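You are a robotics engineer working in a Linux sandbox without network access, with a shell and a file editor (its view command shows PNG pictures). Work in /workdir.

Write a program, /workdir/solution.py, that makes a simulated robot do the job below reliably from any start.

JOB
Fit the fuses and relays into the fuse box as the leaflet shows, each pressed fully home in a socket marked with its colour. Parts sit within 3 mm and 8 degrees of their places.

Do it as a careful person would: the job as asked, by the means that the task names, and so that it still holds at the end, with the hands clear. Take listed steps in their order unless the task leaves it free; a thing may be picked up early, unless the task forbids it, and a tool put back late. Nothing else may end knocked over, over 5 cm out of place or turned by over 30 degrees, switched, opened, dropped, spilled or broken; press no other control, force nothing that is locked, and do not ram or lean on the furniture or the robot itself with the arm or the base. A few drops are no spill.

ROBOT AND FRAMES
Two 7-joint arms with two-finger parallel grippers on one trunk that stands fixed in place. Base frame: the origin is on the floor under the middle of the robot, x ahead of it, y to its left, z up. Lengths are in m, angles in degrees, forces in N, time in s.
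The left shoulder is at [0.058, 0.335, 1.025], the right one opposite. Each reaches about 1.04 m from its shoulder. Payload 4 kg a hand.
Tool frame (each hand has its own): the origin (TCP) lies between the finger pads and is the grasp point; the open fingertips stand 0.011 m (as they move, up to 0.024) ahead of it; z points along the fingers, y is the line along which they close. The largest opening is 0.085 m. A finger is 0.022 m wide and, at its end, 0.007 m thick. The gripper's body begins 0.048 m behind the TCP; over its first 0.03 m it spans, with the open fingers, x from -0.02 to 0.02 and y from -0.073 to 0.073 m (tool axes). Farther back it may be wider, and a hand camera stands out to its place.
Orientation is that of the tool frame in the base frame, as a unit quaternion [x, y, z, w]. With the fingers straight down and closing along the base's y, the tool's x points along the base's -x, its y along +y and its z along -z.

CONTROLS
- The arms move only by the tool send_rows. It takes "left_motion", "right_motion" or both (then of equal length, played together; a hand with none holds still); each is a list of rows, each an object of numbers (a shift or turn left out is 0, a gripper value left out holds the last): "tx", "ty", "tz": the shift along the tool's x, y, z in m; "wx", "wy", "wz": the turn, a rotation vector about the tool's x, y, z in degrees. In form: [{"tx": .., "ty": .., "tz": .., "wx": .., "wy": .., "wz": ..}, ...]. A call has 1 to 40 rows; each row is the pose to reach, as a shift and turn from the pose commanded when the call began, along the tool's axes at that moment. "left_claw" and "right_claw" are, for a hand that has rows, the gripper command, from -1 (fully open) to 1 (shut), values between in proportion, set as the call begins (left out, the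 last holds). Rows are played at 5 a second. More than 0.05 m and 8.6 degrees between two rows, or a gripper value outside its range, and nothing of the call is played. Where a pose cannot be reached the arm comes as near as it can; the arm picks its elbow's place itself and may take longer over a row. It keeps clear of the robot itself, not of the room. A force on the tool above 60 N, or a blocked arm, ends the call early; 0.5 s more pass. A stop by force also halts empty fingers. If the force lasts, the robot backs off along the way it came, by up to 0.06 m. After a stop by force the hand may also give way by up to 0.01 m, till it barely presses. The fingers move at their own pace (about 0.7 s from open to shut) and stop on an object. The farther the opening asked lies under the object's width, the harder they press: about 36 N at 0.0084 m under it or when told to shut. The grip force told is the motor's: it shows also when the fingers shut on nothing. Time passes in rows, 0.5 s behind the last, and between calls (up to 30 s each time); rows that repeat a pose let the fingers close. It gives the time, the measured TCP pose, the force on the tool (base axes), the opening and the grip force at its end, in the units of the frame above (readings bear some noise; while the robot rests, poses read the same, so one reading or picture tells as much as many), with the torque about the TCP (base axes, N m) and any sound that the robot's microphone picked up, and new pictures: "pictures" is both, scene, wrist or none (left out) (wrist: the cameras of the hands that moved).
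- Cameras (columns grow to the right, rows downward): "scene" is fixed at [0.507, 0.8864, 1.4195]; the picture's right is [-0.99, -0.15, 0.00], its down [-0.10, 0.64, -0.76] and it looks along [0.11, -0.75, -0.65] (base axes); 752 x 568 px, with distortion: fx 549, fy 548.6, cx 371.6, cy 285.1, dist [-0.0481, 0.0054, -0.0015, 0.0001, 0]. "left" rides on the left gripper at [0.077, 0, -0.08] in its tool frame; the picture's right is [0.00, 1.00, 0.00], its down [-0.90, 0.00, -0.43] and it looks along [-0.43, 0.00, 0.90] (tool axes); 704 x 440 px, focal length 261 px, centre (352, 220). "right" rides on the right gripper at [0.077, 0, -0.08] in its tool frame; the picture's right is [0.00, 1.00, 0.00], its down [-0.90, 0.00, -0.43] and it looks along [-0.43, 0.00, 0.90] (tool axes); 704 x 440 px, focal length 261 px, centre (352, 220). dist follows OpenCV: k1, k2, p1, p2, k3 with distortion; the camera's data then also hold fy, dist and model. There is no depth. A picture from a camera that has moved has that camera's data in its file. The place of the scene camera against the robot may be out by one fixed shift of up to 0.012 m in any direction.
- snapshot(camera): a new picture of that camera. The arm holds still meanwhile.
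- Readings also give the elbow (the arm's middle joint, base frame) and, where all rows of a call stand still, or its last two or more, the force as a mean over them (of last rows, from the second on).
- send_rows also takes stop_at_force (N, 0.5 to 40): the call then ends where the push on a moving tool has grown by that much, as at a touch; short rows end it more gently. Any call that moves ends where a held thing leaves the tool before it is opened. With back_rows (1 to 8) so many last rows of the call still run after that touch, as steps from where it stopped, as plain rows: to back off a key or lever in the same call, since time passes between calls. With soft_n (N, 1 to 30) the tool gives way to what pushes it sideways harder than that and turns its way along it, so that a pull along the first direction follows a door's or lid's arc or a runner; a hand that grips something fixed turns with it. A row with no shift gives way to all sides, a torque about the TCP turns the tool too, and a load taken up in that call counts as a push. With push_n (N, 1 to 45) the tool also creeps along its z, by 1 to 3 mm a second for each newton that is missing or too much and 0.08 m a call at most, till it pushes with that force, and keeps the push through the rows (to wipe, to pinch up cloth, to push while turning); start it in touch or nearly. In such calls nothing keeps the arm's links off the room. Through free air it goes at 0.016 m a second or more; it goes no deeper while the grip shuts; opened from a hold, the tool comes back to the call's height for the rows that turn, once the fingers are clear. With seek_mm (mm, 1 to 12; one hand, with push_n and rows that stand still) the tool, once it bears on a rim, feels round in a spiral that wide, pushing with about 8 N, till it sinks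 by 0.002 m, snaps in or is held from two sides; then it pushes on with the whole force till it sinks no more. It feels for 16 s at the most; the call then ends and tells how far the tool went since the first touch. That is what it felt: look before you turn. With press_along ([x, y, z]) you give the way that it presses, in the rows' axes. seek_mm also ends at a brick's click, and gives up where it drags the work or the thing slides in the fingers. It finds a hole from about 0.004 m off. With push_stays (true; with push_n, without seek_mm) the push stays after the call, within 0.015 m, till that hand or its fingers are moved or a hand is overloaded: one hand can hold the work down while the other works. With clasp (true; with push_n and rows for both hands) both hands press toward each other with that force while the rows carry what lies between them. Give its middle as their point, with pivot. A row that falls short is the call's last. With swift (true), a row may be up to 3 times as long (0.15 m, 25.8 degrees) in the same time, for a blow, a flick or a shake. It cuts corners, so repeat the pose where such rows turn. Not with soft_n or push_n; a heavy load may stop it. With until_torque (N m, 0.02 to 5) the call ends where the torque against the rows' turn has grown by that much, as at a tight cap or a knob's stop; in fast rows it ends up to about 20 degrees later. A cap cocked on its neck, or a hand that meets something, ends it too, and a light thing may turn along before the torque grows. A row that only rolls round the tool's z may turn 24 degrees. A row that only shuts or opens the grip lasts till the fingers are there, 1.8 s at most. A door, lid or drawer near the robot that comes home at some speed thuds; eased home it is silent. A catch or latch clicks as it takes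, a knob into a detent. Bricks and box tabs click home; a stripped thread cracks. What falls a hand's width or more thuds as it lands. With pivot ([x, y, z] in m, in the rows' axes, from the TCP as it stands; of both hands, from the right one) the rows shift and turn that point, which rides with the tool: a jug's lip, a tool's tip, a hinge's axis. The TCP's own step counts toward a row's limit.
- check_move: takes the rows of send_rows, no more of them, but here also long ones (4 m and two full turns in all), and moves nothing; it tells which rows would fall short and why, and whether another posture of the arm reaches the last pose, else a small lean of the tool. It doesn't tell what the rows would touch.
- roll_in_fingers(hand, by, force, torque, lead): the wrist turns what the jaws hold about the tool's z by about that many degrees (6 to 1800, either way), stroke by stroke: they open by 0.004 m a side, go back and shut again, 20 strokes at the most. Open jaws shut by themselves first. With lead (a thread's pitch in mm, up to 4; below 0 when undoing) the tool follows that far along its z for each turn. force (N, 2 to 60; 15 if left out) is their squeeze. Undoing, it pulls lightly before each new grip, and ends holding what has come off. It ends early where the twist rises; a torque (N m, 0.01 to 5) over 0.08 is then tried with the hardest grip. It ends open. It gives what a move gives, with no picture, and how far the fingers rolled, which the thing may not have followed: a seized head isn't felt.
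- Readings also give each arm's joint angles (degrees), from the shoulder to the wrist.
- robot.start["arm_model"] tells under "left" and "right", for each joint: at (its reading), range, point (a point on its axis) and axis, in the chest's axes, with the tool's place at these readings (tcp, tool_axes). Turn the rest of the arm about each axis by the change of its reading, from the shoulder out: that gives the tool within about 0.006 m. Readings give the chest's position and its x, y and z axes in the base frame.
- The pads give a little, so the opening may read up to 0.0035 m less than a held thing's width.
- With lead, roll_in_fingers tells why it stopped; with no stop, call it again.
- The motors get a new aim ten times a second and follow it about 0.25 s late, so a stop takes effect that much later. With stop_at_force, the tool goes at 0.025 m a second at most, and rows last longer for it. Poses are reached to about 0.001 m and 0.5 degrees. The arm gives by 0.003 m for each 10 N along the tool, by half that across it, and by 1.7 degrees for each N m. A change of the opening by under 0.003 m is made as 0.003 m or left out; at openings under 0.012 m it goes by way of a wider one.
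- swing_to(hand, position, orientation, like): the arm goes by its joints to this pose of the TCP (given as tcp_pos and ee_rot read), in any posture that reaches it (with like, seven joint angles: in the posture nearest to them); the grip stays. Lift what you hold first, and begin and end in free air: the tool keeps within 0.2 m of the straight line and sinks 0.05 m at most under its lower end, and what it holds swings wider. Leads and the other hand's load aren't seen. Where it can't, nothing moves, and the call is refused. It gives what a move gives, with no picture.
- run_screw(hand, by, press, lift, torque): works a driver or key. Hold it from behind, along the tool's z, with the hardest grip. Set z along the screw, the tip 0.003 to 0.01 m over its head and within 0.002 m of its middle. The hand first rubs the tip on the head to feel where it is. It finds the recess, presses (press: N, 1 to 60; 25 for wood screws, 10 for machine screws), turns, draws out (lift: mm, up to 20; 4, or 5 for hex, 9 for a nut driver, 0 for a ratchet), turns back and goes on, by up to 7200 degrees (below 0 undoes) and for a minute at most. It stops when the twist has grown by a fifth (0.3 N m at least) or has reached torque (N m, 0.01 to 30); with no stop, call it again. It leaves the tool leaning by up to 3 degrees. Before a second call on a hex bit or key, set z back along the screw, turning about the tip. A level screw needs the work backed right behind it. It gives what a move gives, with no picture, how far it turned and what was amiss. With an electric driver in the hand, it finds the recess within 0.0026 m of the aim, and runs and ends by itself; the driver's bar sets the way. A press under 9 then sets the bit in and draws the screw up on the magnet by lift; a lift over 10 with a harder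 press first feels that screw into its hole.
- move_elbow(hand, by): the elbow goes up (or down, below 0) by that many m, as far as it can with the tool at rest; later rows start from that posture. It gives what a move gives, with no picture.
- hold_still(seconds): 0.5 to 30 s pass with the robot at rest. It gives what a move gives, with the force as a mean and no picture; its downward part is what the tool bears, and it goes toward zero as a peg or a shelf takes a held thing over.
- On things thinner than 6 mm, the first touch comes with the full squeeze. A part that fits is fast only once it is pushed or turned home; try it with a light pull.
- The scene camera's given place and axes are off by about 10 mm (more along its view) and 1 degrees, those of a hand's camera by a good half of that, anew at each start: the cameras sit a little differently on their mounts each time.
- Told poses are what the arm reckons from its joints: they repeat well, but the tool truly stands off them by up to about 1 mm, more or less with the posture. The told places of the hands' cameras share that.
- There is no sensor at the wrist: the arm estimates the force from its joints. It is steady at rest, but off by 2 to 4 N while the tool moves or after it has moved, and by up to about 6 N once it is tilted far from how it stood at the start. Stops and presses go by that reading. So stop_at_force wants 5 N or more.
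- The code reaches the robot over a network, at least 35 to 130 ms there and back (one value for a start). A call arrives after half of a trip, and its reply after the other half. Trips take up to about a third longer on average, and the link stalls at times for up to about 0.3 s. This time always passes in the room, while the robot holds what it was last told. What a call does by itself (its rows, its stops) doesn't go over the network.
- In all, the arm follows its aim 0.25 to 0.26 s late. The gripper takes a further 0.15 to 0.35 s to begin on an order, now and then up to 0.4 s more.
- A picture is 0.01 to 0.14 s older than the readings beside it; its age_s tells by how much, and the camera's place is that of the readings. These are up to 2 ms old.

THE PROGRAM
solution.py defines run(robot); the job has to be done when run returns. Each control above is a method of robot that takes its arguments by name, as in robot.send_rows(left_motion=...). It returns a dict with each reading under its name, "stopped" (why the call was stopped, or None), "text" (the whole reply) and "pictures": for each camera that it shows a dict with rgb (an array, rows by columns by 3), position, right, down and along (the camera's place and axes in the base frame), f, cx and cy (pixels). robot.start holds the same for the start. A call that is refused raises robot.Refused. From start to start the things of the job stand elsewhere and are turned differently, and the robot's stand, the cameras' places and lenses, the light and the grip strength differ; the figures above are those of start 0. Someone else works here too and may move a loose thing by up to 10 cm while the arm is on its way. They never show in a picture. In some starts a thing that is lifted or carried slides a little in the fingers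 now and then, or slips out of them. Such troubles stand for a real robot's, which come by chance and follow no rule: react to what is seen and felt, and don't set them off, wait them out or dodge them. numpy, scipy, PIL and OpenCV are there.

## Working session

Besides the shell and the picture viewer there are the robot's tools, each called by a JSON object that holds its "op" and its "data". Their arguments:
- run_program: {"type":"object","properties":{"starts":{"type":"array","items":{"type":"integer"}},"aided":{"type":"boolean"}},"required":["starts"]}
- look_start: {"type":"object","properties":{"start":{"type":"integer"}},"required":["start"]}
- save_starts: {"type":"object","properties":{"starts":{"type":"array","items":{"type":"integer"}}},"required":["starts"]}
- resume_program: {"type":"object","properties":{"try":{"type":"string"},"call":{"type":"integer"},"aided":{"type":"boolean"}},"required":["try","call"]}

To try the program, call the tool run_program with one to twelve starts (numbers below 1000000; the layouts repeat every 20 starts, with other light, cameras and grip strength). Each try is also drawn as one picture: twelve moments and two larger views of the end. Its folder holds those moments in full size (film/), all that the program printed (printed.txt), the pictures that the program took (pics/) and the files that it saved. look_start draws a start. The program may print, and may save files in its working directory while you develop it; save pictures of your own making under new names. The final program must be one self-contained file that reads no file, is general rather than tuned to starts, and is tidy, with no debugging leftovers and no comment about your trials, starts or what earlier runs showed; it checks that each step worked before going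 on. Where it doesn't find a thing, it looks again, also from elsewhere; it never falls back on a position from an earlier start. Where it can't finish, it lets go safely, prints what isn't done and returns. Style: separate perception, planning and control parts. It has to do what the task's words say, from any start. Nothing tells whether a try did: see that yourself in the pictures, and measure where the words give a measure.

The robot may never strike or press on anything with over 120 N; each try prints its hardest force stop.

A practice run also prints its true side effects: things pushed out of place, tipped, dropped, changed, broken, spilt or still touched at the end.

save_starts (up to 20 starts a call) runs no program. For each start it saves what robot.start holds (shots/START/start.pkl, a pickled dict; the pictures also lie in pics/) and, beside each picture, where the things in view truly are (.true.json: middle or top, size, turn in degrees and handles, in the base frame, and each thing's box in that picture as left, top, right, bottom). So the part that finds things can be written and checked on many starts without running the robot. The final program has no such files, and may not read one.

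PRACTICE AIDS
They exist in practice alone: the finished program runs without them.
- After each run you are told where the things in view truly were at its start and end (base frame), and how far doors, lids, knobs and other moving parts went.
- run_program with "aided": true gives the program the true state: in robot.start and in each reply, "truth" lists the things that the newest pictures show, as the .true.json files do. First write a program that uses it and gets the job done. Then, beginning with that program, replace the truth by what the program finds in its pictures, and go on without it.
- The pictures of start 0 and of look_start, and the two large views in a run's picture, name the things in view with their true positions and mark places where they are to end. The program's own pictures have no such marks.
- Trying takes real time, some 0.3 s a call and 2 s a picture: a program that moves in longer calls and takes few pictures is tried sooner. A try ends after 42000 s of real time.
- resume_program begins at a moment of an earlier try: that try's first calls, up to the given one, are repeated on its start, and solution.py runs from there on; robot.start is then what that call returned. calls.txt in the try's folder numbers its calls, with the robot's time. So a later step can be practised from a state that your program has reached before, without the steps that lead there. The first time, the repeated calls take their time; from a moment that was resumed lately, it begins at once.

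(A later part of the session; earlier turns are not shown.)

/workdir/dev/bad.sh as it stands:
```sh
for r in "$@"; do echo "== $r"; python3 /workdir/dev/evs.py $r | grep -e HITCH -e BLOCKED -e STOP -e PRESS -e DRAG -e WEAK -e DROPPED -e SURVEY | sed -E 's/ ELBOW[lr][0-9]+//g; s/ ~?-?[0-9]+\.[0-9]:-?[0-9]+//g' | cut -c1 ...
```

{"op": "run_program", "data": {"starts": [300,302,303,306,307,309,310,316,317,301]}}

```text
start 300: the program ran to its end; ended at 1323 s after 980 calls; force stops 0; side effects: none; picture: runs/021_start300/film.png
truly, at the start (base frame, m): ten amp fuse middle [0.557, 0.112, 0.748], turned -102.0 degrees; fifteen amp fuse middle [0.713, 0.551, 0.743], turned 63.0 degrees; five amp fuse middle [0.714, 0.503, 0.743], turned -132.0 degrees; twenty amp fuse middle [0.815, 0.402, 0.748], turned 110.0 degrees; thirty amp fuse middle [0.689, 0.314, 0.748], turned 10.0 degrees; fifteen amp fuse middle [0.758, 0.232, 0.748], turned 116.0 degrees; ten amp fuse middle [0.805, 0.36, 0.748], turned 27.0 degrees; thirty amp fuse middle [0.613, 0.45, 0.748], turned 115.0 degrees; five amp fuse middle [0.635, 0.382, 0.748], turned 97.0 degrees; twenty amp fuse middle [0.788, 0.266, 0.748], turned 76.0 degrees; large forty amp fuse middle [0.732, -0.172, 0.749], turned -31.0 degrees; large sixty amp fuse middle [0.51, -0.2, 0.744], turned -11.0 degrees; large fifty amp fuse middle [0.798, -0.147, 0.749], turned 149.0 degrees; large forty amp fuse middle [0.65, -0.275, 0.749], turned 77.0 degrees; horn relay middle [0.562, -0.14, 0.759], turned -167.0 degrees; fan relay middle [0.746, -0.279, 0.759], turned 166.0 degrees
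truly, at the end (base frame, m): ten amp fuse middle [0.638, 0.17, 0.794], turned 90.0 degrees; fifteen amp fuse middle [0.684, 0.17, 0.794], turned 90.0 degrees; five amp fuse middle [0.638, 0.118, 0.794], turned 90.0 degrees; twenty amp fuse middle [0.638, 0.092, 0.794], turned 90.0 degrees; thirty amp fuse middle [0.684, 0.118, 0.794], turned 90.0 degrees; fifteen amp fuse middle [0.638, 0.144, 0.794], turned 91.0 degrees; ten amp fuse middle [0.684, 0.144, 0.794], turned 90.0 degrees; thirty amp fuse middle [0.639, 0.066, 0.794], turned 90.0 degrees; large forty amp fuse middle [0.64, 0.014, 0.802], turned -90.0 degrees; large sixty amp fuse middle [0.64, -0.016, 0.801], turned -90.0 degrees; large forty amp fuse middle [0.69, -0.016, 0.802], turned -90.0 degrees; horn relay middle [0.742, 0.16, 0.804], turned 180.0 degrees; fan relay middle [0.742, 0.1, 0.804], turned 180.0 degrees; fog relay middle [0.742, 0.04, 0.804], turned 180.0 degrees; pump relay middle [0.742, -0.02, 0.804], turned 180.0 degrees
calls 980 cpu 101 wall 1621 hitches 1

start 302: the program ran to its end; ended at 1432 s after 1083 calls; force stops 0; side effects: none; picture: runs/021_start302/film.png
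truly, at the start (base frame, m): ten amp fuse middle [0.64, 0.371, 0.748], turned 165.0 degrees; fifteen amp fuse middle [0.518, 0.103, 0.743], turned -165.0 degrees; five amp fuse middle [0.694, 0.261, 0.748], turned -135.0 degrees; twenty amp fuse middle [0.513, 0.061, 0.743], turned -170.0 degrees; thirty amp fuse middle [0.642, 0.283, 0.748], turned -144.0 degrees; fifteen amp fuse middle [0.797, 0.364, 0.748], turned -114.0 degrees; ten amp fuse middle [0.683, 0.303, 0.748], turned 169.0 degrees; thirty amp fuse middle [0.809, 0.091, 0.748], turned 103.0 degrees; five amp fuse middle [0.73, 0.419, 0.748], turned 27.0 degrees; twenty amp fuse middle [0.656, 0.196, 0.748], turned 171.0 degrees; large forty amp fuse middle [0.776, -0.251, 0.749], turned 21.0 degrees; large sixty amp fuse middle [0.806, -0.053, 0.749], turned -5.0 degrees; large fifty amp fuse middle [0.558, -0.303, 0.749], turned 107.0 degrees; large forty amp fuse middle [0.728, -0.148, 0.749], turned -86.0 degrees; horn relay middle [0.632, -0.374, 0.759], turned 42.0 degrees; fan relay middle [0.742, -0.298, 0.759], turned 153.0 degrees
truly, at the end (base frame, m): ten amp fuse middle [0.685, 0.094, 0.794], turned 90.0 degrees; fifteen amp fuse middle [0.684, 0.12, 0.794], turned 90.0 degrees; five amp fuse middle [0.684, 0.042, 0.794], turned 90.0 degrees; twenty amp fuse middle [0.684, 0.016, 0.794], turned 90.0 degrees; thirty amp fuse middle [0.638, 0.016, 0.794], turned 89.0 degrees; fifteen amp fuse middle [0.638, 0.094, 0.794], turned 90.0 degrees; ten amp fuse middle [0.638, 0.12, 0.794], turned 90.0 degrees; thirty amp fuse middle [0.685, 0.068, 0.794], turned 90.0 degrees; five amp fuse middle [0.638, 0.068, 0.794], turned 90.0 degrees; twenty amp fuse middle [0.639, 0.042, 0.794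], turned 90.0 degrees; large forty amp fuse middle [0.64, -0.036, 0.802], turned -90.0 degrees; large sixty amp fuse middle [0.64, -0.066, 0.802], turned -90.0 degrees; large fifty amp fuse middle [0.69, -0.036, 0.802], turned -91.0 degrees; large forty amp fuse middle [0.69, -0.066, 0.801], turned -90.0 degrees; horn relay middle [0.742, 0.11, 0.805], turned -180.0 degrees; fan relay middle [0.742, 0.05, 0.804], turned 180.0 degrees
calls 1083 cpu 119 wall 1868 hitches 1

start 303: the program ran to its end; ended at 1294 s after 934 calls; force stops 0; side effects: none; picture: runs/021_start303/film.png
truly, at the start (base frame, m): ten amp fuse middle [0.756, 0.269, 0.748], turned -131.0 degrees; fifteen amp fuse middle [0.766, 0.236, 0.748], turned 18.0 degrees; five amp fuse middle [0.821, -0.018, 0.748], turned 160.0 degrees; twenty amp fuse middle [0.769, 0.347, 0.748], turned -50.0 degrees; thirty amp fuse middle [0.659, 0.374, 0.748], turned -168.0 degrees; fifteen amp fuse middle [0.554, 0.287, 0.748], turned -7.0 degrees; ten amp fuse middle [0.802, 0.363, 0.748], turned 45.0 degrees; thirty amp fuse middle [0.789, 0.406, 0.743], turned 66.0 degrees; five amp fuse middle [0.801, 0.315, 0.748], turned -65.0 degrees; twenty amp fuse middle [0.515, 0.172, 0.743], turned 127.0 degrees; large forty amp fuse middle [0.583, -0.413, 0.749], turned 77.0 degrees; large sixty amp fuse middle [0.558, -0.308, 0.749], turned -167.0 degrees; large fifty amp fuse middle [0.776, -0.31, 0.749], turned 177.0 degrees; large forty amp fuse middle [0.584, -0.348, 0.749], turned -87.0 degrees; horn relay middle [0.511, -0.429, 0.755], turned -156.0 degrees; fan relay middle [0.651, -0.371, 0.759], turned 5.0 degrees
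truly, at the end (base frame, m): ten amp fuse middle [0.638, 0.07, 0.794], turned 91.0 degrees; fifteen amp fuse middle [0.684, 0.07, 0.794], turned 91.0 degrees; five amp fuse middle [0.639, 0.018, 0.794], turned 90.0 degrees; twenty amp fuse middle [0.685, -0.034, 0.794], turned 90.0 degrees; thirty amp fuse middle [0.639, -0.034, 0.794], turned 90.0 degrees; fifteen amp fuse middle [0.638, 0.044, 0.794], turned 90.0 degrees; ten amp fuse middle [0.685, 0.044, 0.794], turned 90.0 degrees; thirty amp fuse middle [0.684, 0.018, 0.794], turned 90.0 degrees; five amp fuse middle [0.684, -0.008, 0.794], turned 90.0 degrees; twenty amp fuse middle [0.639, -0.008, 0.794], turned 90.0 degrees; large forty amp fuse middle [0.64, -0.086, 0.801], turned -90.0 degrees; large sixty amp fuse middle [0.64, -0.116, 0.802], turned -89.0 degrees; large fifty amp fuse middle [0.69, -0.086, 0.802], turned -91.0 degrees; large forty amp fuse middle [0.691, -0.116, 0.802], turned -90.0 degrees; horn relay middle [0.742, 0.06, 0.805], turned 180.0 degrees; fan relay middle [0.742, 0.0, 0.804], turned 180.0 degrees
calls 934 cpu 97 wall 1612 hitches 1

start 306: the program ran to its end; ended at 1279 s after 931 calls; force stops 0; side effects: none; picture: runs/021_start306/film.png
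truly, at the start (base frame, m): ten amp fuse middle [0.748, 0.312, 0.748], turned -65.0 degrees; fifteen amp fuse middle [0.796, 0.471, 0.748], turned 30.0 degrees; five amp fuse middle [0.626, 0.445, 0.748], turned 60.0 degrees; twenty amp fuse middle [0.551, 0.249, 0.748], turned 47.0 degrees; thirty amp fuse middle [0.774, 0.234, 0.748], turned 52.0 degrees; fifteen amp fuse middle [0.735, 0.468, 0.748], turned -85.0 degrees; ten amp fuse middle [0.685, 0.457, 0.748], turned -104.0 degrees; thirty amp fuse middle [0.571, 0.468, 0.748], turned -79.0 degrees; five amp fuse middle [0.568, 0.379, 0.748], turned 22.0 degrees; twenty amp fuse middle [0.516, 0.29, 0.743], turned -136.0 degrees; large forty amp fuse middle [0.739, -0.153, 0.749], turned 142.0 degrees; large sixty amp fuse middle [0.55, -0.163, 0.749], turned -88.0 degrees; large fifty amp fuse middle [0.77, -0.284, 0.749], turned -81.0 degrees; large forty amp fuse middle [0.764, -0.099, 0.749], turned -137.0 degrees; horn relay middle [0.688, -0.333, 0.761], turned 111.0 degrees; fan relay middle [0.557, 0.013, 0.759], turned -107.0 degrees
truly, at the end (base frame, m): ten amp fuse middle [0.639, 0.17, 0.794], turned 90.0 degrees; fifteen amp fuse middle [0.639, 0.144, 0.794], turned 90.0 degrees; five amp fuse middle [0.638, 0.118, 0.794], turned 90.0 degrees; twenty amp fuse middle [0.685, 0.066, 0.794], turned 90.0 degrees; thirty amp fuse middle [0.639, 0.066, 0.794], turned 91.0 degrees; fifteen amp fuse middle [0.684, 0.17, 0.794], turned 90.0 degrees; ten amp fuse middle [0.684, 0.144, 0.794], turned 90.0 degrees; thirty amp fuse middle [0.685, 0.118, 0.794], turned 90.0 degrees; five amp fuse middle [0.685, 0.092, 0.794], turned 90.0 degrees; twenty amp fuse middle [0.638, 0.092, 0.794], turned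 90.0 degrees; large forty amp fuse middle [0.641, 0.014, 0.802], turned -90.0 degrees; large sixty amp fuse middle [0.64, -0.016, 0.802], turned -91.0 degrees; large fifty amp fuse middle [0.69, 0.014, 0.801], turned -90.0 degrees; large forty amp fuse middle [0.691, -0.016, 0.802], turned -90.0 degrees; horn relay middle [0.742, 0.16, 0.804], turned -179.0 degrees; fan relay middle [0.742, 0.1, 0.804], turned 90.0 degrees
calls 931 cpu 90 wall 1656 hitches 0

start 307: the program ran to its end; ended at 1333 s after 969 calls; force stops 0; side effects: none; picture: runs/021_start307/film.png
truly, at the start (base frame, m): ten amp fuse middle [0.705, 0.207, 0.748], turned -77.0 degrees; fifteen amp fuse middle [0.565, 0.144, 0.748], turned 136.0 degrees; five amp fuse middle [0.551, 0.35, 0.748], turned -22.0 degrees; twenty amp fuse middle [0.759, 0.289, 0.748], turned -90.0 degrees; thirty amp fuse middle [0.578, 0.246, 0.748], turned -87.0 degrees; fifteen amp fuse middle [0.813, 0.031, 0.748], turned 120.0 degrees; ten amp fuse middle [0.699, 0.279, 0.748], turned 61.0 degrees; thirty amp fuse middle [0.571, 0.298, 0.748], turned -95.0 degrees; five amp fuse middle [0.573, 0.347, 0.748], turned 150.0 degrees; twenty amp fuse middle [0.703, 0.168, 0.748], turned -30.0 degrees; large forty amp fuse middle [0.643, -0.248, 0.749], turned 117.0 degrees; large sixty amp fuse middle [0.555, -0.159, 0.749], turned -8.0 degrees; large fifty amp fuse middle [0.586, -0.279, 0.749], turned -98.0 degrees; large forty amp fuse middle [0.779, -0.24, 0.749], turned -58.0 degrees; horn relay middle [0.555, -0.22, 0.759], turned -117.0 degrees; fan relay middle [0.71, -0.464, 0.758], turned -88.0 degrees
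truly, at the end (base frame, m): ten amp fuse middle [0.684, 0.044, 0.794], turned 89.0 degrees; fifteen amp fuse middle [0.684, 0.07, 0.794], turned 90.0 degrees; five amp fuse middle [0.638, 0.018, 0.794], turned 92.0 degrees; twenty amp fuse middle [0.638, -0.008, 0.794], turned 90.0 degrees; thirty amp fuse middle [0.684, 0.018, 0.794], turned 90.0 degrees; fifteen amp fuse middle [0.638, 0.044, 0.794], turned 90.0 degrees; ten amp fuse middle [0.638, 0.07, 0.794], turned 90.0 degrees; thirty amp fuse middle [0.638, -0.034, 0.794], turned 90.0 degrees; five amp fuse middle [0.685, -0.008, 0.794], turned 90.0 degrees; twenty amp fuse middle [0.684, -0.034, 0.794], turned 90.0 degrees; large forty amp fuse middle [0.69, -0.116, 0.802], turned -91.0 degrees; large sixty amp fuse middle [0.64, -0.116, 0.802], turned -90.0 degrees; large fifty amp fuse middle [0.69, -0.086, 0.802], turned -90.0 degrees; large forty amp fuse middle [0.64, -0.086, 0.802], turned -90.0 degrees; horn relay middle [0.742, 0.06, 0.804], turned -180.0 degrees; fan relay middle [0.742, 0.0, 0.804], turned -180.0 degrees
calls 969 cpu 98 wall 1674 hitches 1

start 309: the program ran to its end; ended at 1357 s after 984 calls; force stops 0; side effects: none; picture: runs/021_start309/film.png
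truly, at the start (base frame, m): ten amp fuse middle [0.56, 0.354, 0.748], turned 154.0 degrees; fifteen amp fuse middle [0.689, 0.46, 0.748], turned -64.0 degrees; five amp fuse middle [0.787, 0.48, 0.748], turned -117.0 degrees; twenty amp fuse middle [0.504, 0.452, 0.743], turned 0.0 degrees; thirty amp fuse middle [0.549, 0.456, 0.748], turned -50.0 degrees; fifteen amp fuse middle [0.801, 0.379, 0.748], turned 56.0 degrees; ten amp fuse middle [0.758, 0.285, 0.748], turned 143.0 degrees; thirty amp fuse middle [0.569, 0.247, 0.748], turned 119.0 degrees; five amp fuse middle [0.639, 0.283, 0.748], turned -139.0 degrees; twenty amp fuse middle [0.793, 0.314, 0.748], turned 53.0 degrees; large forty amp fuse middle [0.745, -0.134, 0.749], turned 164.0 degrees; large sixty amp fuse middle [0.512, -0.071, 0.744], turned -98.0 degrees; large fifty amp fuse middle [0.634, -0.277, 0.749], turned 171.0 degrees; large forty amp fuse middle [0.72, -0.214, 0.749], turned -93.0 degrees; horn relay middle [0.81, -0.122, 0.759], turned 159.0 degrees; fan relay middle [0.563, -0.2, 0.759], turned -121.0 degrees
truly, at the end (base frame, m): ten amp fuse middle [0.685, 0.194, 0.794], turned 89.0 degrees; fifteen amp fuse middle [0.639, 0.194, 0.794], turned 90.0 degrees; five amp fuse middle [0.639, 0.168, 0.794], turned 91.0 degrees; twenty amp fuse middle [0.685, 0.116, 0.794], turned 90.0 degrees; thirty amp fuse middle [0.639, 0.116, 0.794], turned 90.0 degrees; fifteen amp fuse middle [0.685, 0.22, 0.794], turned 90.0 degrees; ten amp fuse middle [0.639, 0.22, 0.794], turned 89.0 degrees; thirty amp fuse middle [0.685, 0.168, 0.794], turned 90.0 degrees; five amp fuse middle [0.684, 0.142, 0.794], turned 90.0 degrees; twenty amp fuse middle [0.639, 0.142, 0.794], turned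 90.0 degrees; large forty amp fuse middle [0.69, 0.034, 0.802], turned -91.0 degrees; large sixty amp fuse middle [0.64, 0.034, 0.802], turned -91.0 degrees; large fifty amp fuse middle [0.69, 0.064, 0.802], turned -90.0 degrees; large forty amp fuse middle [0.64, 0.064, 0.802], turned -90.0 degrees; horn relay middle [0.742, 0.21, 0.805], turned 179.0 degrees; fan relay middle [0.742, 0.15, 0.804], turned 180.0 degrees
calls 984 cpu 89 wall 1727 hitches 0

start 310: the program ran to its end; ended at 1336 s after 1014 calls; force stops 0; side effects: none; picture: runs/021_start310/film.png
truly, at the start (base frame, m): ten amp fuse middle [0.817, 0.091, 0.748], turned 10.0 degrees; fifteen amp fuse middle [0.75, 0.404, 0.748], turned -179.0 degrees; five amp fuse middle [0.547, 0.167, 0.748], turned -141.0 degrees; twenty amp fuse middle [0.771, 0.473, 0.748], turned -146.0 degrees; thirty amp fuse middle [0.762, 0.235, 0.748], turned -126.0 degrees; fifteen amp fuse middle [0.563, 0.414, 0.748], turned -175.0 degrees; ten amp fuse middle [0.588, 0.258, 0.748], turned 8.0 degrees; thirty amp fuse middle [0.739, 0.476, 0.748], turned -97.0 degrees; five amp fuse middle [0.771, 0.293, 0.748], turned -115.0 degrees; twenty amp fuse middle [0.575, 0.362, 0.748], turned 48.0 degrees; large forty amp fuse middle [0.562, -0.144, 0.749], turned 124.0 degrees; large sixty amp fuse middle [0.556, -0.018, 0.749], turned -61.0 degrees; large fifty amp fuse middle [0.556, -0.184, 0.749], turned -12.0 degrees; large forty amp fuse middle [0.779, -0.228, 0.749], turned -177.0 degrees; horn relay middle [0.69, -0.296, 0.766], turned -110.0 degrees; fan relay middle [0.641, -0.143, 0.759], turned -105.0 degrees
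truly, at the end (base frame, m): ten amp fuse middle [0.684, 0.144, 0.794], turned 90.0 degrees; fifteen amp fuse middle [0.638, 0.144, 0.794], turned 90.0 degrees; five amp fuse middle [0.684, 0.092, 0.794], turned 90.0 degrees; twenty amp fuse middle [0.638, 0.092, 0.794], turned 91.0 degrees; thirty amp fuse middle [0.684, 0.118, 0.794], turned 90.0 degrees; fifteen amp fuse middle [0.684, 0.17, 0.794], turned 90.0 degrees; ten amp fuse middle [0.638, 0.17, 0.795], turned 90.0 degrees; thirty amp fuse middle [0.638, 0.066, 0.794], turned 90.0 degrees; five amp fuse middle [0.638, 0.118, 0.794], turned 90.0 degrees; twenty amp fuse middle [0.684, 0.066, 0.794], turned 90.0 degrees; large forty amp fuse middle [0.64, 0.014, 0.801], turned -90.0 degrees; large sixty amp fuse middle [0.64, -0.016, 0.801], turned -90.0 degrees; large fifty amp fuse middle [0.69, 0.014, 0.801], turned 90.0 degrees; large forty amp fuse middle [0.69, -0.016, 0.801], turned -91.0 degrees; horn relay middle [0.742, 0.16, 0.804], turned 180.0 degrees; fan relay middle [0.742, 0.1, 0.804], turned 180.0 degrees
calls 1014 cpu 136 wall 1701 hitches 3

start 316: the program ran to its end; ended at 1412 s after 1039 calls; force stops 0; side effects: none; picture: runs/021_start316/film.png
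truly, at the start (base frame, m): ten amp fuse middle [0.758, 0.404, 0.748], turned 98.0 degrees; fifteen amp fuse middle [0.693, 0.436, 0.748], turned -135.0 degrees; five amp fuse middle [0.641, 0.329, 0.748], turned -40.0 degrees; twenty amp fuse middle [0.627, 0.28, 0.748], turned -44.0 degrees; thirty amp fuse middle [0.762, 0.237, 0.748], turned -30.0 degrees; fifteen amp fuse middle [0.788, 0.421, 0.748], turned -23.0 degrees; ten amp fuse middle [0.625, 0.429, 0.748], turned -64.0 degrees; thirty amp fuse middle [0.766, 0.275, 0.748], turned -150.0 degrees; five amp fuse middle [0.556, 0.349, 0.748], turned 17.0 degrees; twenty amp fuse middle [0.55, 0.27, 0.748], turned 163.0 degrees; large forty amp fuse middle [0.783, -0.109, 0.749], turned -171.0 degrees; large sixty amp fuse middle [0.548, -0.318, 0.749], turned -88.0 degrees; large fifty amp fuse middle [0.802, -0.374, 0.744], turned 93.0 degrees; large forty amp fuse middle [0.774, -0.177, 0.749], turned -9.0 degrees; horn relay middle [0.545, 0.063, 0.761], turned 7.0 degrees; fan relay middle [0.581, -0.157, 0.759], turned 67.0 degrees
truly, at the end (base frame, m): ten amp fuse middle [0.638, 0.17, 0.794], turned 90.0 degrees; fifteen amp fuse middle [0.639, 0.144, 0.794], turned 90.0 degrees; five amp fuse middle [0.684, 0.092, 0.794], turned 90.0 degrees; twenty amp fuse middle [0.638, 0.092, 0.794], turned 90.0 degrees; thirty amp fuse middle [0.685, 0.118, 0.794], turned 90.0 degrees; fifteen amp fuse middle [0.684, 0.17, 0.794], turned 89.0 degrees; ten amp fuse middle [0.684, 0.144, 0.794], turned 90.0 degrees; thirty amp fuse middle [0.638, 0.066, 0.794], turned 90.0 degrees; five amp fuse middle [0.639, 0.118, 0.794], turned 91.0 degrees; twenty amp fuse middle [0.684, 0.066, 0.794], turned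 90.0 degrees; large forty amp fuse middle [0.69, -0.016, 0.802], turned -90.0 degrees; large sixty amp fuse middle [0.641, -0.016, 0.802], turned -90.0 degrees; large fifty amp fuse middle [0.69, 0.014, 0.802], turned -90.0 degrees; large forty amp fuse middle [0.641, 0.014, 0.802], turned -90.0 degrees; horn relay middle [0.742, 0.16, 0.804], turned 90.0 degrees; fan relay middle [0.742, 0.1, 0.804], turned 180.0 degrees
calls 1039 cpu 140 wall 1828 hitches 2

start 317: the program ran to its end; ended at 1212 s after 931 calls; force stops 0; side effects: none; picture: runs/021_start317/film.png
truly, at the start (base frame, m): ten amp fuse middle [0.808, 0.036, 0.748], turned -27.0 degrees; fifteen amp fuse middle [0.569, 0.049, 0.748], turned -175.0 degrees; five amp fuse middle [0.694, 0.258, 0.748], turned -107.0 degrees; twenty amp fuse middle [0.55, 0.38, 0.748], turned -150.0 degrees; thirty amp fuse middle [0.628, 0.342, 0.748], turned -38.0 degrees; fifteen amp fuse middle [0.564, 0.336, 0.748], turned -55.0 degrees; ten amp fuse middle [0.695, 0.354, 0.748], turned 66.0 degrees; thirty amp fuse middle [0.579, 0.284, 0.748], turned -134.0 degrees; five amp fuse middle [0.563, 0.238, 0.748], turned 125.0 degrees; twenty amp fuse middle [0.767, 0.374, 0.748], turned -57.0 degrees; large forty amp fuse middle [0.55, -0.162, 0.749], turned -94.0 degrees; large sixty amp fuse middle [0.574, -0.301, 0.749], turned 108.0 degrees; large fifty amp fuse middle [0.636, -0.377, 0.744], turned 92.0 degrees; large forty amp fuse middle [0.584, -0.12, 0.749], turned 94.0 degrees; horn relay middle [0.557, -0.039, 0.759], turned -56.0 degrees; fan relay middle [0.537, -0.383, 0.754], turned -8.0 degrees
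truly, at the end (base frame, m): ten amp fuse middle [0.684, 0.144, 0.794], turned 90.0 degrees; fifteen amp fuse middle [0.638, 0.144, 0.794], turned 90.0 degrees; five amp fuse middle [0.638, 0.118, 0.794], turned 90.0 degrees; twenty amp fuse middle [0.638, 0.092, 0.794], turned 89.0 degrees; thirty amp fuse middle [0.684, 0.118, 0.794], turned 90.0 degrees; fifteen amp fuse middle [0.684, 0.17, 0.794], turned 89.0 degrees; ten amp fuse middle [0.638, 0.17, 0.794], turned 90.0 degrees; thirty amp fuse middle [0.638, 0.066, 0.794], turned 90.0 degrees; five amp fuse middle [0.684, 0.092, 0.794], turned 90.0 degrees; twenty amp fuse middle [0.684, 0.066, 0.794], turned 90.0 degrees; large forty amp fuse middle [0.69, -0.016, 0.801], turned -90.0 degrees; large sixty amp fuse middle [0.64, -0.016, 0.802], turned -90.0 degrees; large fifty amp fuse middle [0.69, 0.014, 0.801], turned -90.0 degrees; large forty amp fuse middle [0.64, 0.014, 0.801], turned -90.0 degrees; horn relay middle [0.742, 0.16, 0.804], turned -180.0 degrees; fan relay middle [0.742, 0.1, 0.804], turned 180.0 degrees
calls 931 cpu 98 wall 1572 hitches 1

start 301: the program ran to its end; ended at 1278 s after 943 calls; force stops 0; side effects: none; picture: runs/021_start301/film.png
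truly, at the start (base frame, m): ten amp fuse middle [0.643, 0.338, 0.748], turned -1.0 degrees; fifteen amp fuse middle [0.703, 0.265, 0.748], turned -45.0 degrees; five amp fuse middle [0.778, 0.343, 0.748], turned 11.0 degrees; twenty amp fuse middle [0.702, 0.215, 0.748], turned -170.0 degrees; thirty amp fuse middle [0.571, 0.126, 0.748], turned -65.0 degrees; fifteen amp fuse middle [0.685, 0.31, 0.748], turned -177.0 degrees; ten amp fuse middle [0.584, 0.337, 0.748], turned 13.0 degrees; thirty amp fuse middle [0.57, 0.085, 0.748], turned 142.0 degrees; five amp fuse middle [0.691, 0.146, 0.748], turned 71.0 degrees; twenty amp fuse middle [0.625, 0.191, 0.748], turned 106.0 degrees; large forty amp fuse middle [0.526, -0.067, 0.755], turned 0.0 degrees; large sixty amp fuse middle [0.638, -0.42, 0.749], turned 145.0 degrees; large fifty amp fuse middle [0.793, -0.2, 0.749], turned 34.0 degrees; large forty amp fuse middle [0.653, -0.36, 0.749], turned -37.0 degrees; horn relay middle [0.556, -0.244, 0.759], turned -3.0 degrees; fan relay middle [0.722, -0.327, 0.759], turned -111.0 degrees
truly, at the end (base frame, m): ten amp fuse middle [0.684, 0.044, 0.794], turned 91.0 degrees; fifteen amp fuse middle [0.684, 0.07, 0.794], turned 90.0 degrees; five amp fuse middle [0.684, -0.008, 0.794], turned 90.0 degrees; twenty amp fuse middle [0.685, -0.034, 0.794], turned -90.0 degrees; thirty amp fuse middle [0.684, 0.018, 0.794], turned 90.0 degrees; fifteen amp fuse middle [0.638, 0.044, 0.794], turned 91.0 degrees; ten amp fuse middle [0.639, 0.07, 0.794], turned 89.0 degrees; thirty amp fuse middle [0.639, -0.034, 0.794], turned -90.0 degrees; five amp fuse middle [0.638, 0.018, 0.794], turned 90.0 degrees; twenty amp fuse middle [0.639, -0.008, 0.794], turned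 89.0 degrees; large forty amp fuse middle [0.69, -0.116, 0.801], turned 90.0 degrees; large sixty amp fuse middle [0.641, -0.116, 0.802], turned -90.0 degrees; large fifty amp fuse middle [0.691, -0.086, 0.802], turned -90.0 degrees; large forty amp fuse middle [0.64, -0.086, 0.802], turned -91.0 degrees; horn relay middle [0.742, 0.06, 0.804], turned -180.0 degrees; fan relay middle [0.742, 0.0, 0.804], turned 180.0 degrees
calls 943 cpu 97 wall 1633 hitches 1
```

```bash
cd /workdir && export OMP_NUM_THREADS=1 OPENBLAS_NUM_THREADS=1; W=330 bash dev/bad.sh $(ls runs | grep ^021) | grep -v -e '^ SURVEY' -e DRAG; python3 dev/shuts.py '021_*' | awk '$0 ~ /w 0.0|rise [2-9]|adings|left the/' 
```

```text
== 021_start300
895 MOVE red fuse l (-129 48 -12)[h73 t0 dn>h31 t0 up] hov0.67 1.5mm 0d low z1.2 w14.9/19.0 HITCH@908 the red fuse could not be taken as planned SURVEY@924:1 
== 021_start301
308 FIT orange large fuse r (-49 -320 -16)[h-36 t54 up>h90 t36 dn] hov0.12 18.5mm 91d HITCH@315 the orange large fuse is not where it was seen SURVEY@332:13 
569 FIT green fuse l (-126 173 -18)[h-64 t60 up>h-90 t30 dn] hov0.66 0.5mm 1d low z-0.2 w19.2/19.0 tug5.4 l139 r192 aim@590 0.52 (-0.1 0.1 -0.1)(-0.0 -0.2 0.0) BLOCKED miss(1.4 -0.3 5.9) tug5.2 l136 r190 aim@599 0.51 (0.1 -0.0 0.1)(-0.0 -0.1 0.0)* IN miss(0.2 1.0 0.1) l167 r215 seat 0.3 0.48 
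== 021_start302
119 MOVE green fuse l (130 57 -13)[h-32 t20 up>h-75 t20 up] hov0.40 0.5mm 0d HITCH@125 the green fuse is not where it was seen SURVEY@141:18 
355 FIT green relay r (-28 -472 -21)[h60 t54 up>h0 t36 dn] hov0.77 0.9mm 0d low z-0.1 w28.0/27.8 tug4.7 r106 l134 aim@376 0.75 (0.5 0.3 -1.2)(0.0 -0.2 0.0) STOP@389* IN miss(-0.2 0.3 1.4) r104 l36 seat 0.6 0.72 
393 FIT grey relay r (-72 -405 -3)[h34 t60 up>h0 t30 dn] hov0.80 0.4mm 1d low z-0.2 w28.0/27.8 tug4.8 r125 l32 aim@413 0.67 (-0.5 0.3 -0.8)(-0.0 0.0 -0.0) STOP@426 BLOCKED miss(-0.3 -0.1 4.2) tug0.2 r138 lNone seat 4.8 0.80* PRESS*(1.5 -0.5 1.5) 
== 021_start303
452 FIT blue large fuse r (78 -332 -18)[h60 t60 up>h90 t30 dn] hov0.78 0.7mm 1d low z1.0 w28.0/28.2 tug5.9 STOP@467 HITCH@467 the right arm did not get where it was sent (stopped in row 5 (right h SURVEY@484:11 
== 021_start306
219 FIT grey relay r (-7 -385 -4)[h-68 t54 up>h0 t42 dn] hov0.78 1.0mm 2d low z-0.7 w27.9/27.8 tug4.8 r122 lNone aim@241 0.67 (-0.3 0.0 1.0)(-0.0 -0.8 -0.0) STOP@254* IN miss(-0.1 0.1 1.5) r138 l42 seat 0.5 0.74 
== 021_start307
93 MOVE blue fuse l (124 60 -13)[h-15 t20 up>h-75 t20 up] hov0.76 0.5mm 0d low z0.9 w24.8/25.4 tug4.3 STOP@106 HITCH@106 the left arm did not get where it was sent (stopped in row 8 (left han SURVEY@122:18 
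== 021_start309
221 FIT grey relay r (-56 -449 -18)[h-60 t42 up>h0 t48 dn] hov0.73 1.5mm 0d low z-0.1 w27.9/27.8 tug4.5 r75 lNone aim@243 0.69 (-0.9 0.1 0.1)(0.0 0.3 -0.0) STOP@255 BLOCKED miss(0.3 0.7 5.9) tug0.1 r38 lNone seat 4.7 0.74* PRESS*(2.2 -0.7 1.6) 
644 FIT red fuse l (-133 253 -18)[h-60 t60 up>h-90 t30 dn] hov0.82 0.9mm 0d low z0.3 w19.1/19.0 tug5.5 l109 r169 aim@665 0.54 (-0.8 0.0 -0.3)(-0.0 -0.3 -0.0) BLOCKED miss(0.9 -0.3 5.8) tug5.4 l108 r171 aim@676 0.59 (0.1 0.0 -0.0)(0.0 -0.2 0.0)* IN miss(0.8 -1.4 0.4) l164 r182 seat 0.3 0.74 
937 FIT red fuse l (-133 174 -18)[h-60 t60 up>h-90 t30 dn] hov0.78 0.2mm 0d low z0.3 w19.1/19.0 tug4.9 l62 r160 aim@957 0.60 (-0.7 0.2 -0.4)(-0.0 -0.3 -0.0) BLOCKED miss(1.3 0.0 5.4) tug5.3 l62 r160 aim@968 0.61 (0.2 0.1 0.2)(0.0 -0.2 -0.0)* IN miss(1.0 -0.9 -0.0) l146 r164 seat 0.3 0.66
== 021_start310
356 MOVE orange large fuse r (95 -298 -15)[h3 t6 up>h-120 t6 up] hov0.84 0.4mm 1d low z0.2 w27.9/28.2 tug5.8 STOP@367 HITCH@367 the orange large fuse slipped out of the fingers SURVEY@384:12 SURVEY@399:12 
713 MOVE green fuse l (49 400 -12)[h89 t0 up>h-89 t0 dn] hov0.70 0.4mm 0d low z-0.6 w14.7/19.0 HITCH@723 the green fuse could not be taken as planned SURVEY@740:5 
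773 MOVE yellow fuse l (82 394 -14)[h79 t40 up>h-75 t40 up] hov0.77 0.1mm 1d low z0.5 STOP@782 w16.0/25.4 HITCH@784 the yellow fuse could not be taken as planned SURVEY@801:4 
== 021_start316
240 FIT grey relay l (78 247 -16)[h60 t54 up>h0 t36 dn] hov0.69 1.5mm 0d low z-0.5 w28.0/27.8 tug5.2 l44 r140 aim@261 0.68 (1.7 0.1 1.3)(-0.0 -7.3 0.0) STOP@275 BLOCKED miss(7.8 0.5 -0.5) tug3.9 HITCH@277 the grey relay did not go into its socket lai z2.5 SURVEY@300:15 
385 MOVE red large fuse r (149 -472 -20)[h-27 t20 up>h-60 t20 up] hov0.80 0.3mm 1d low z0.4 w42.0/42.5 tug5.2 STOP@398 HITCH@398 the right arm did not get where it was sent (stopped in row 5 (right h SURVEY@415:14 
== 021_start317
319 FIT orange large fuse r (56 -319 -18)[h-0 t60 up>h90 t30 dn] hov0.76 0.7mm 0d low z-0.2 w28.0/28.2 tug4.9 STOP@330 HITCH@330 the orange large fuse slipped out of the fingers SURVEY@347:13 SURVEY@362:13 
21:310@783 fuse move flat1 tilt 40 skew 45 gap 1.9 rise 3.3 Fz -2.5 w 16.0/25.4 ): the held thing left the 
```

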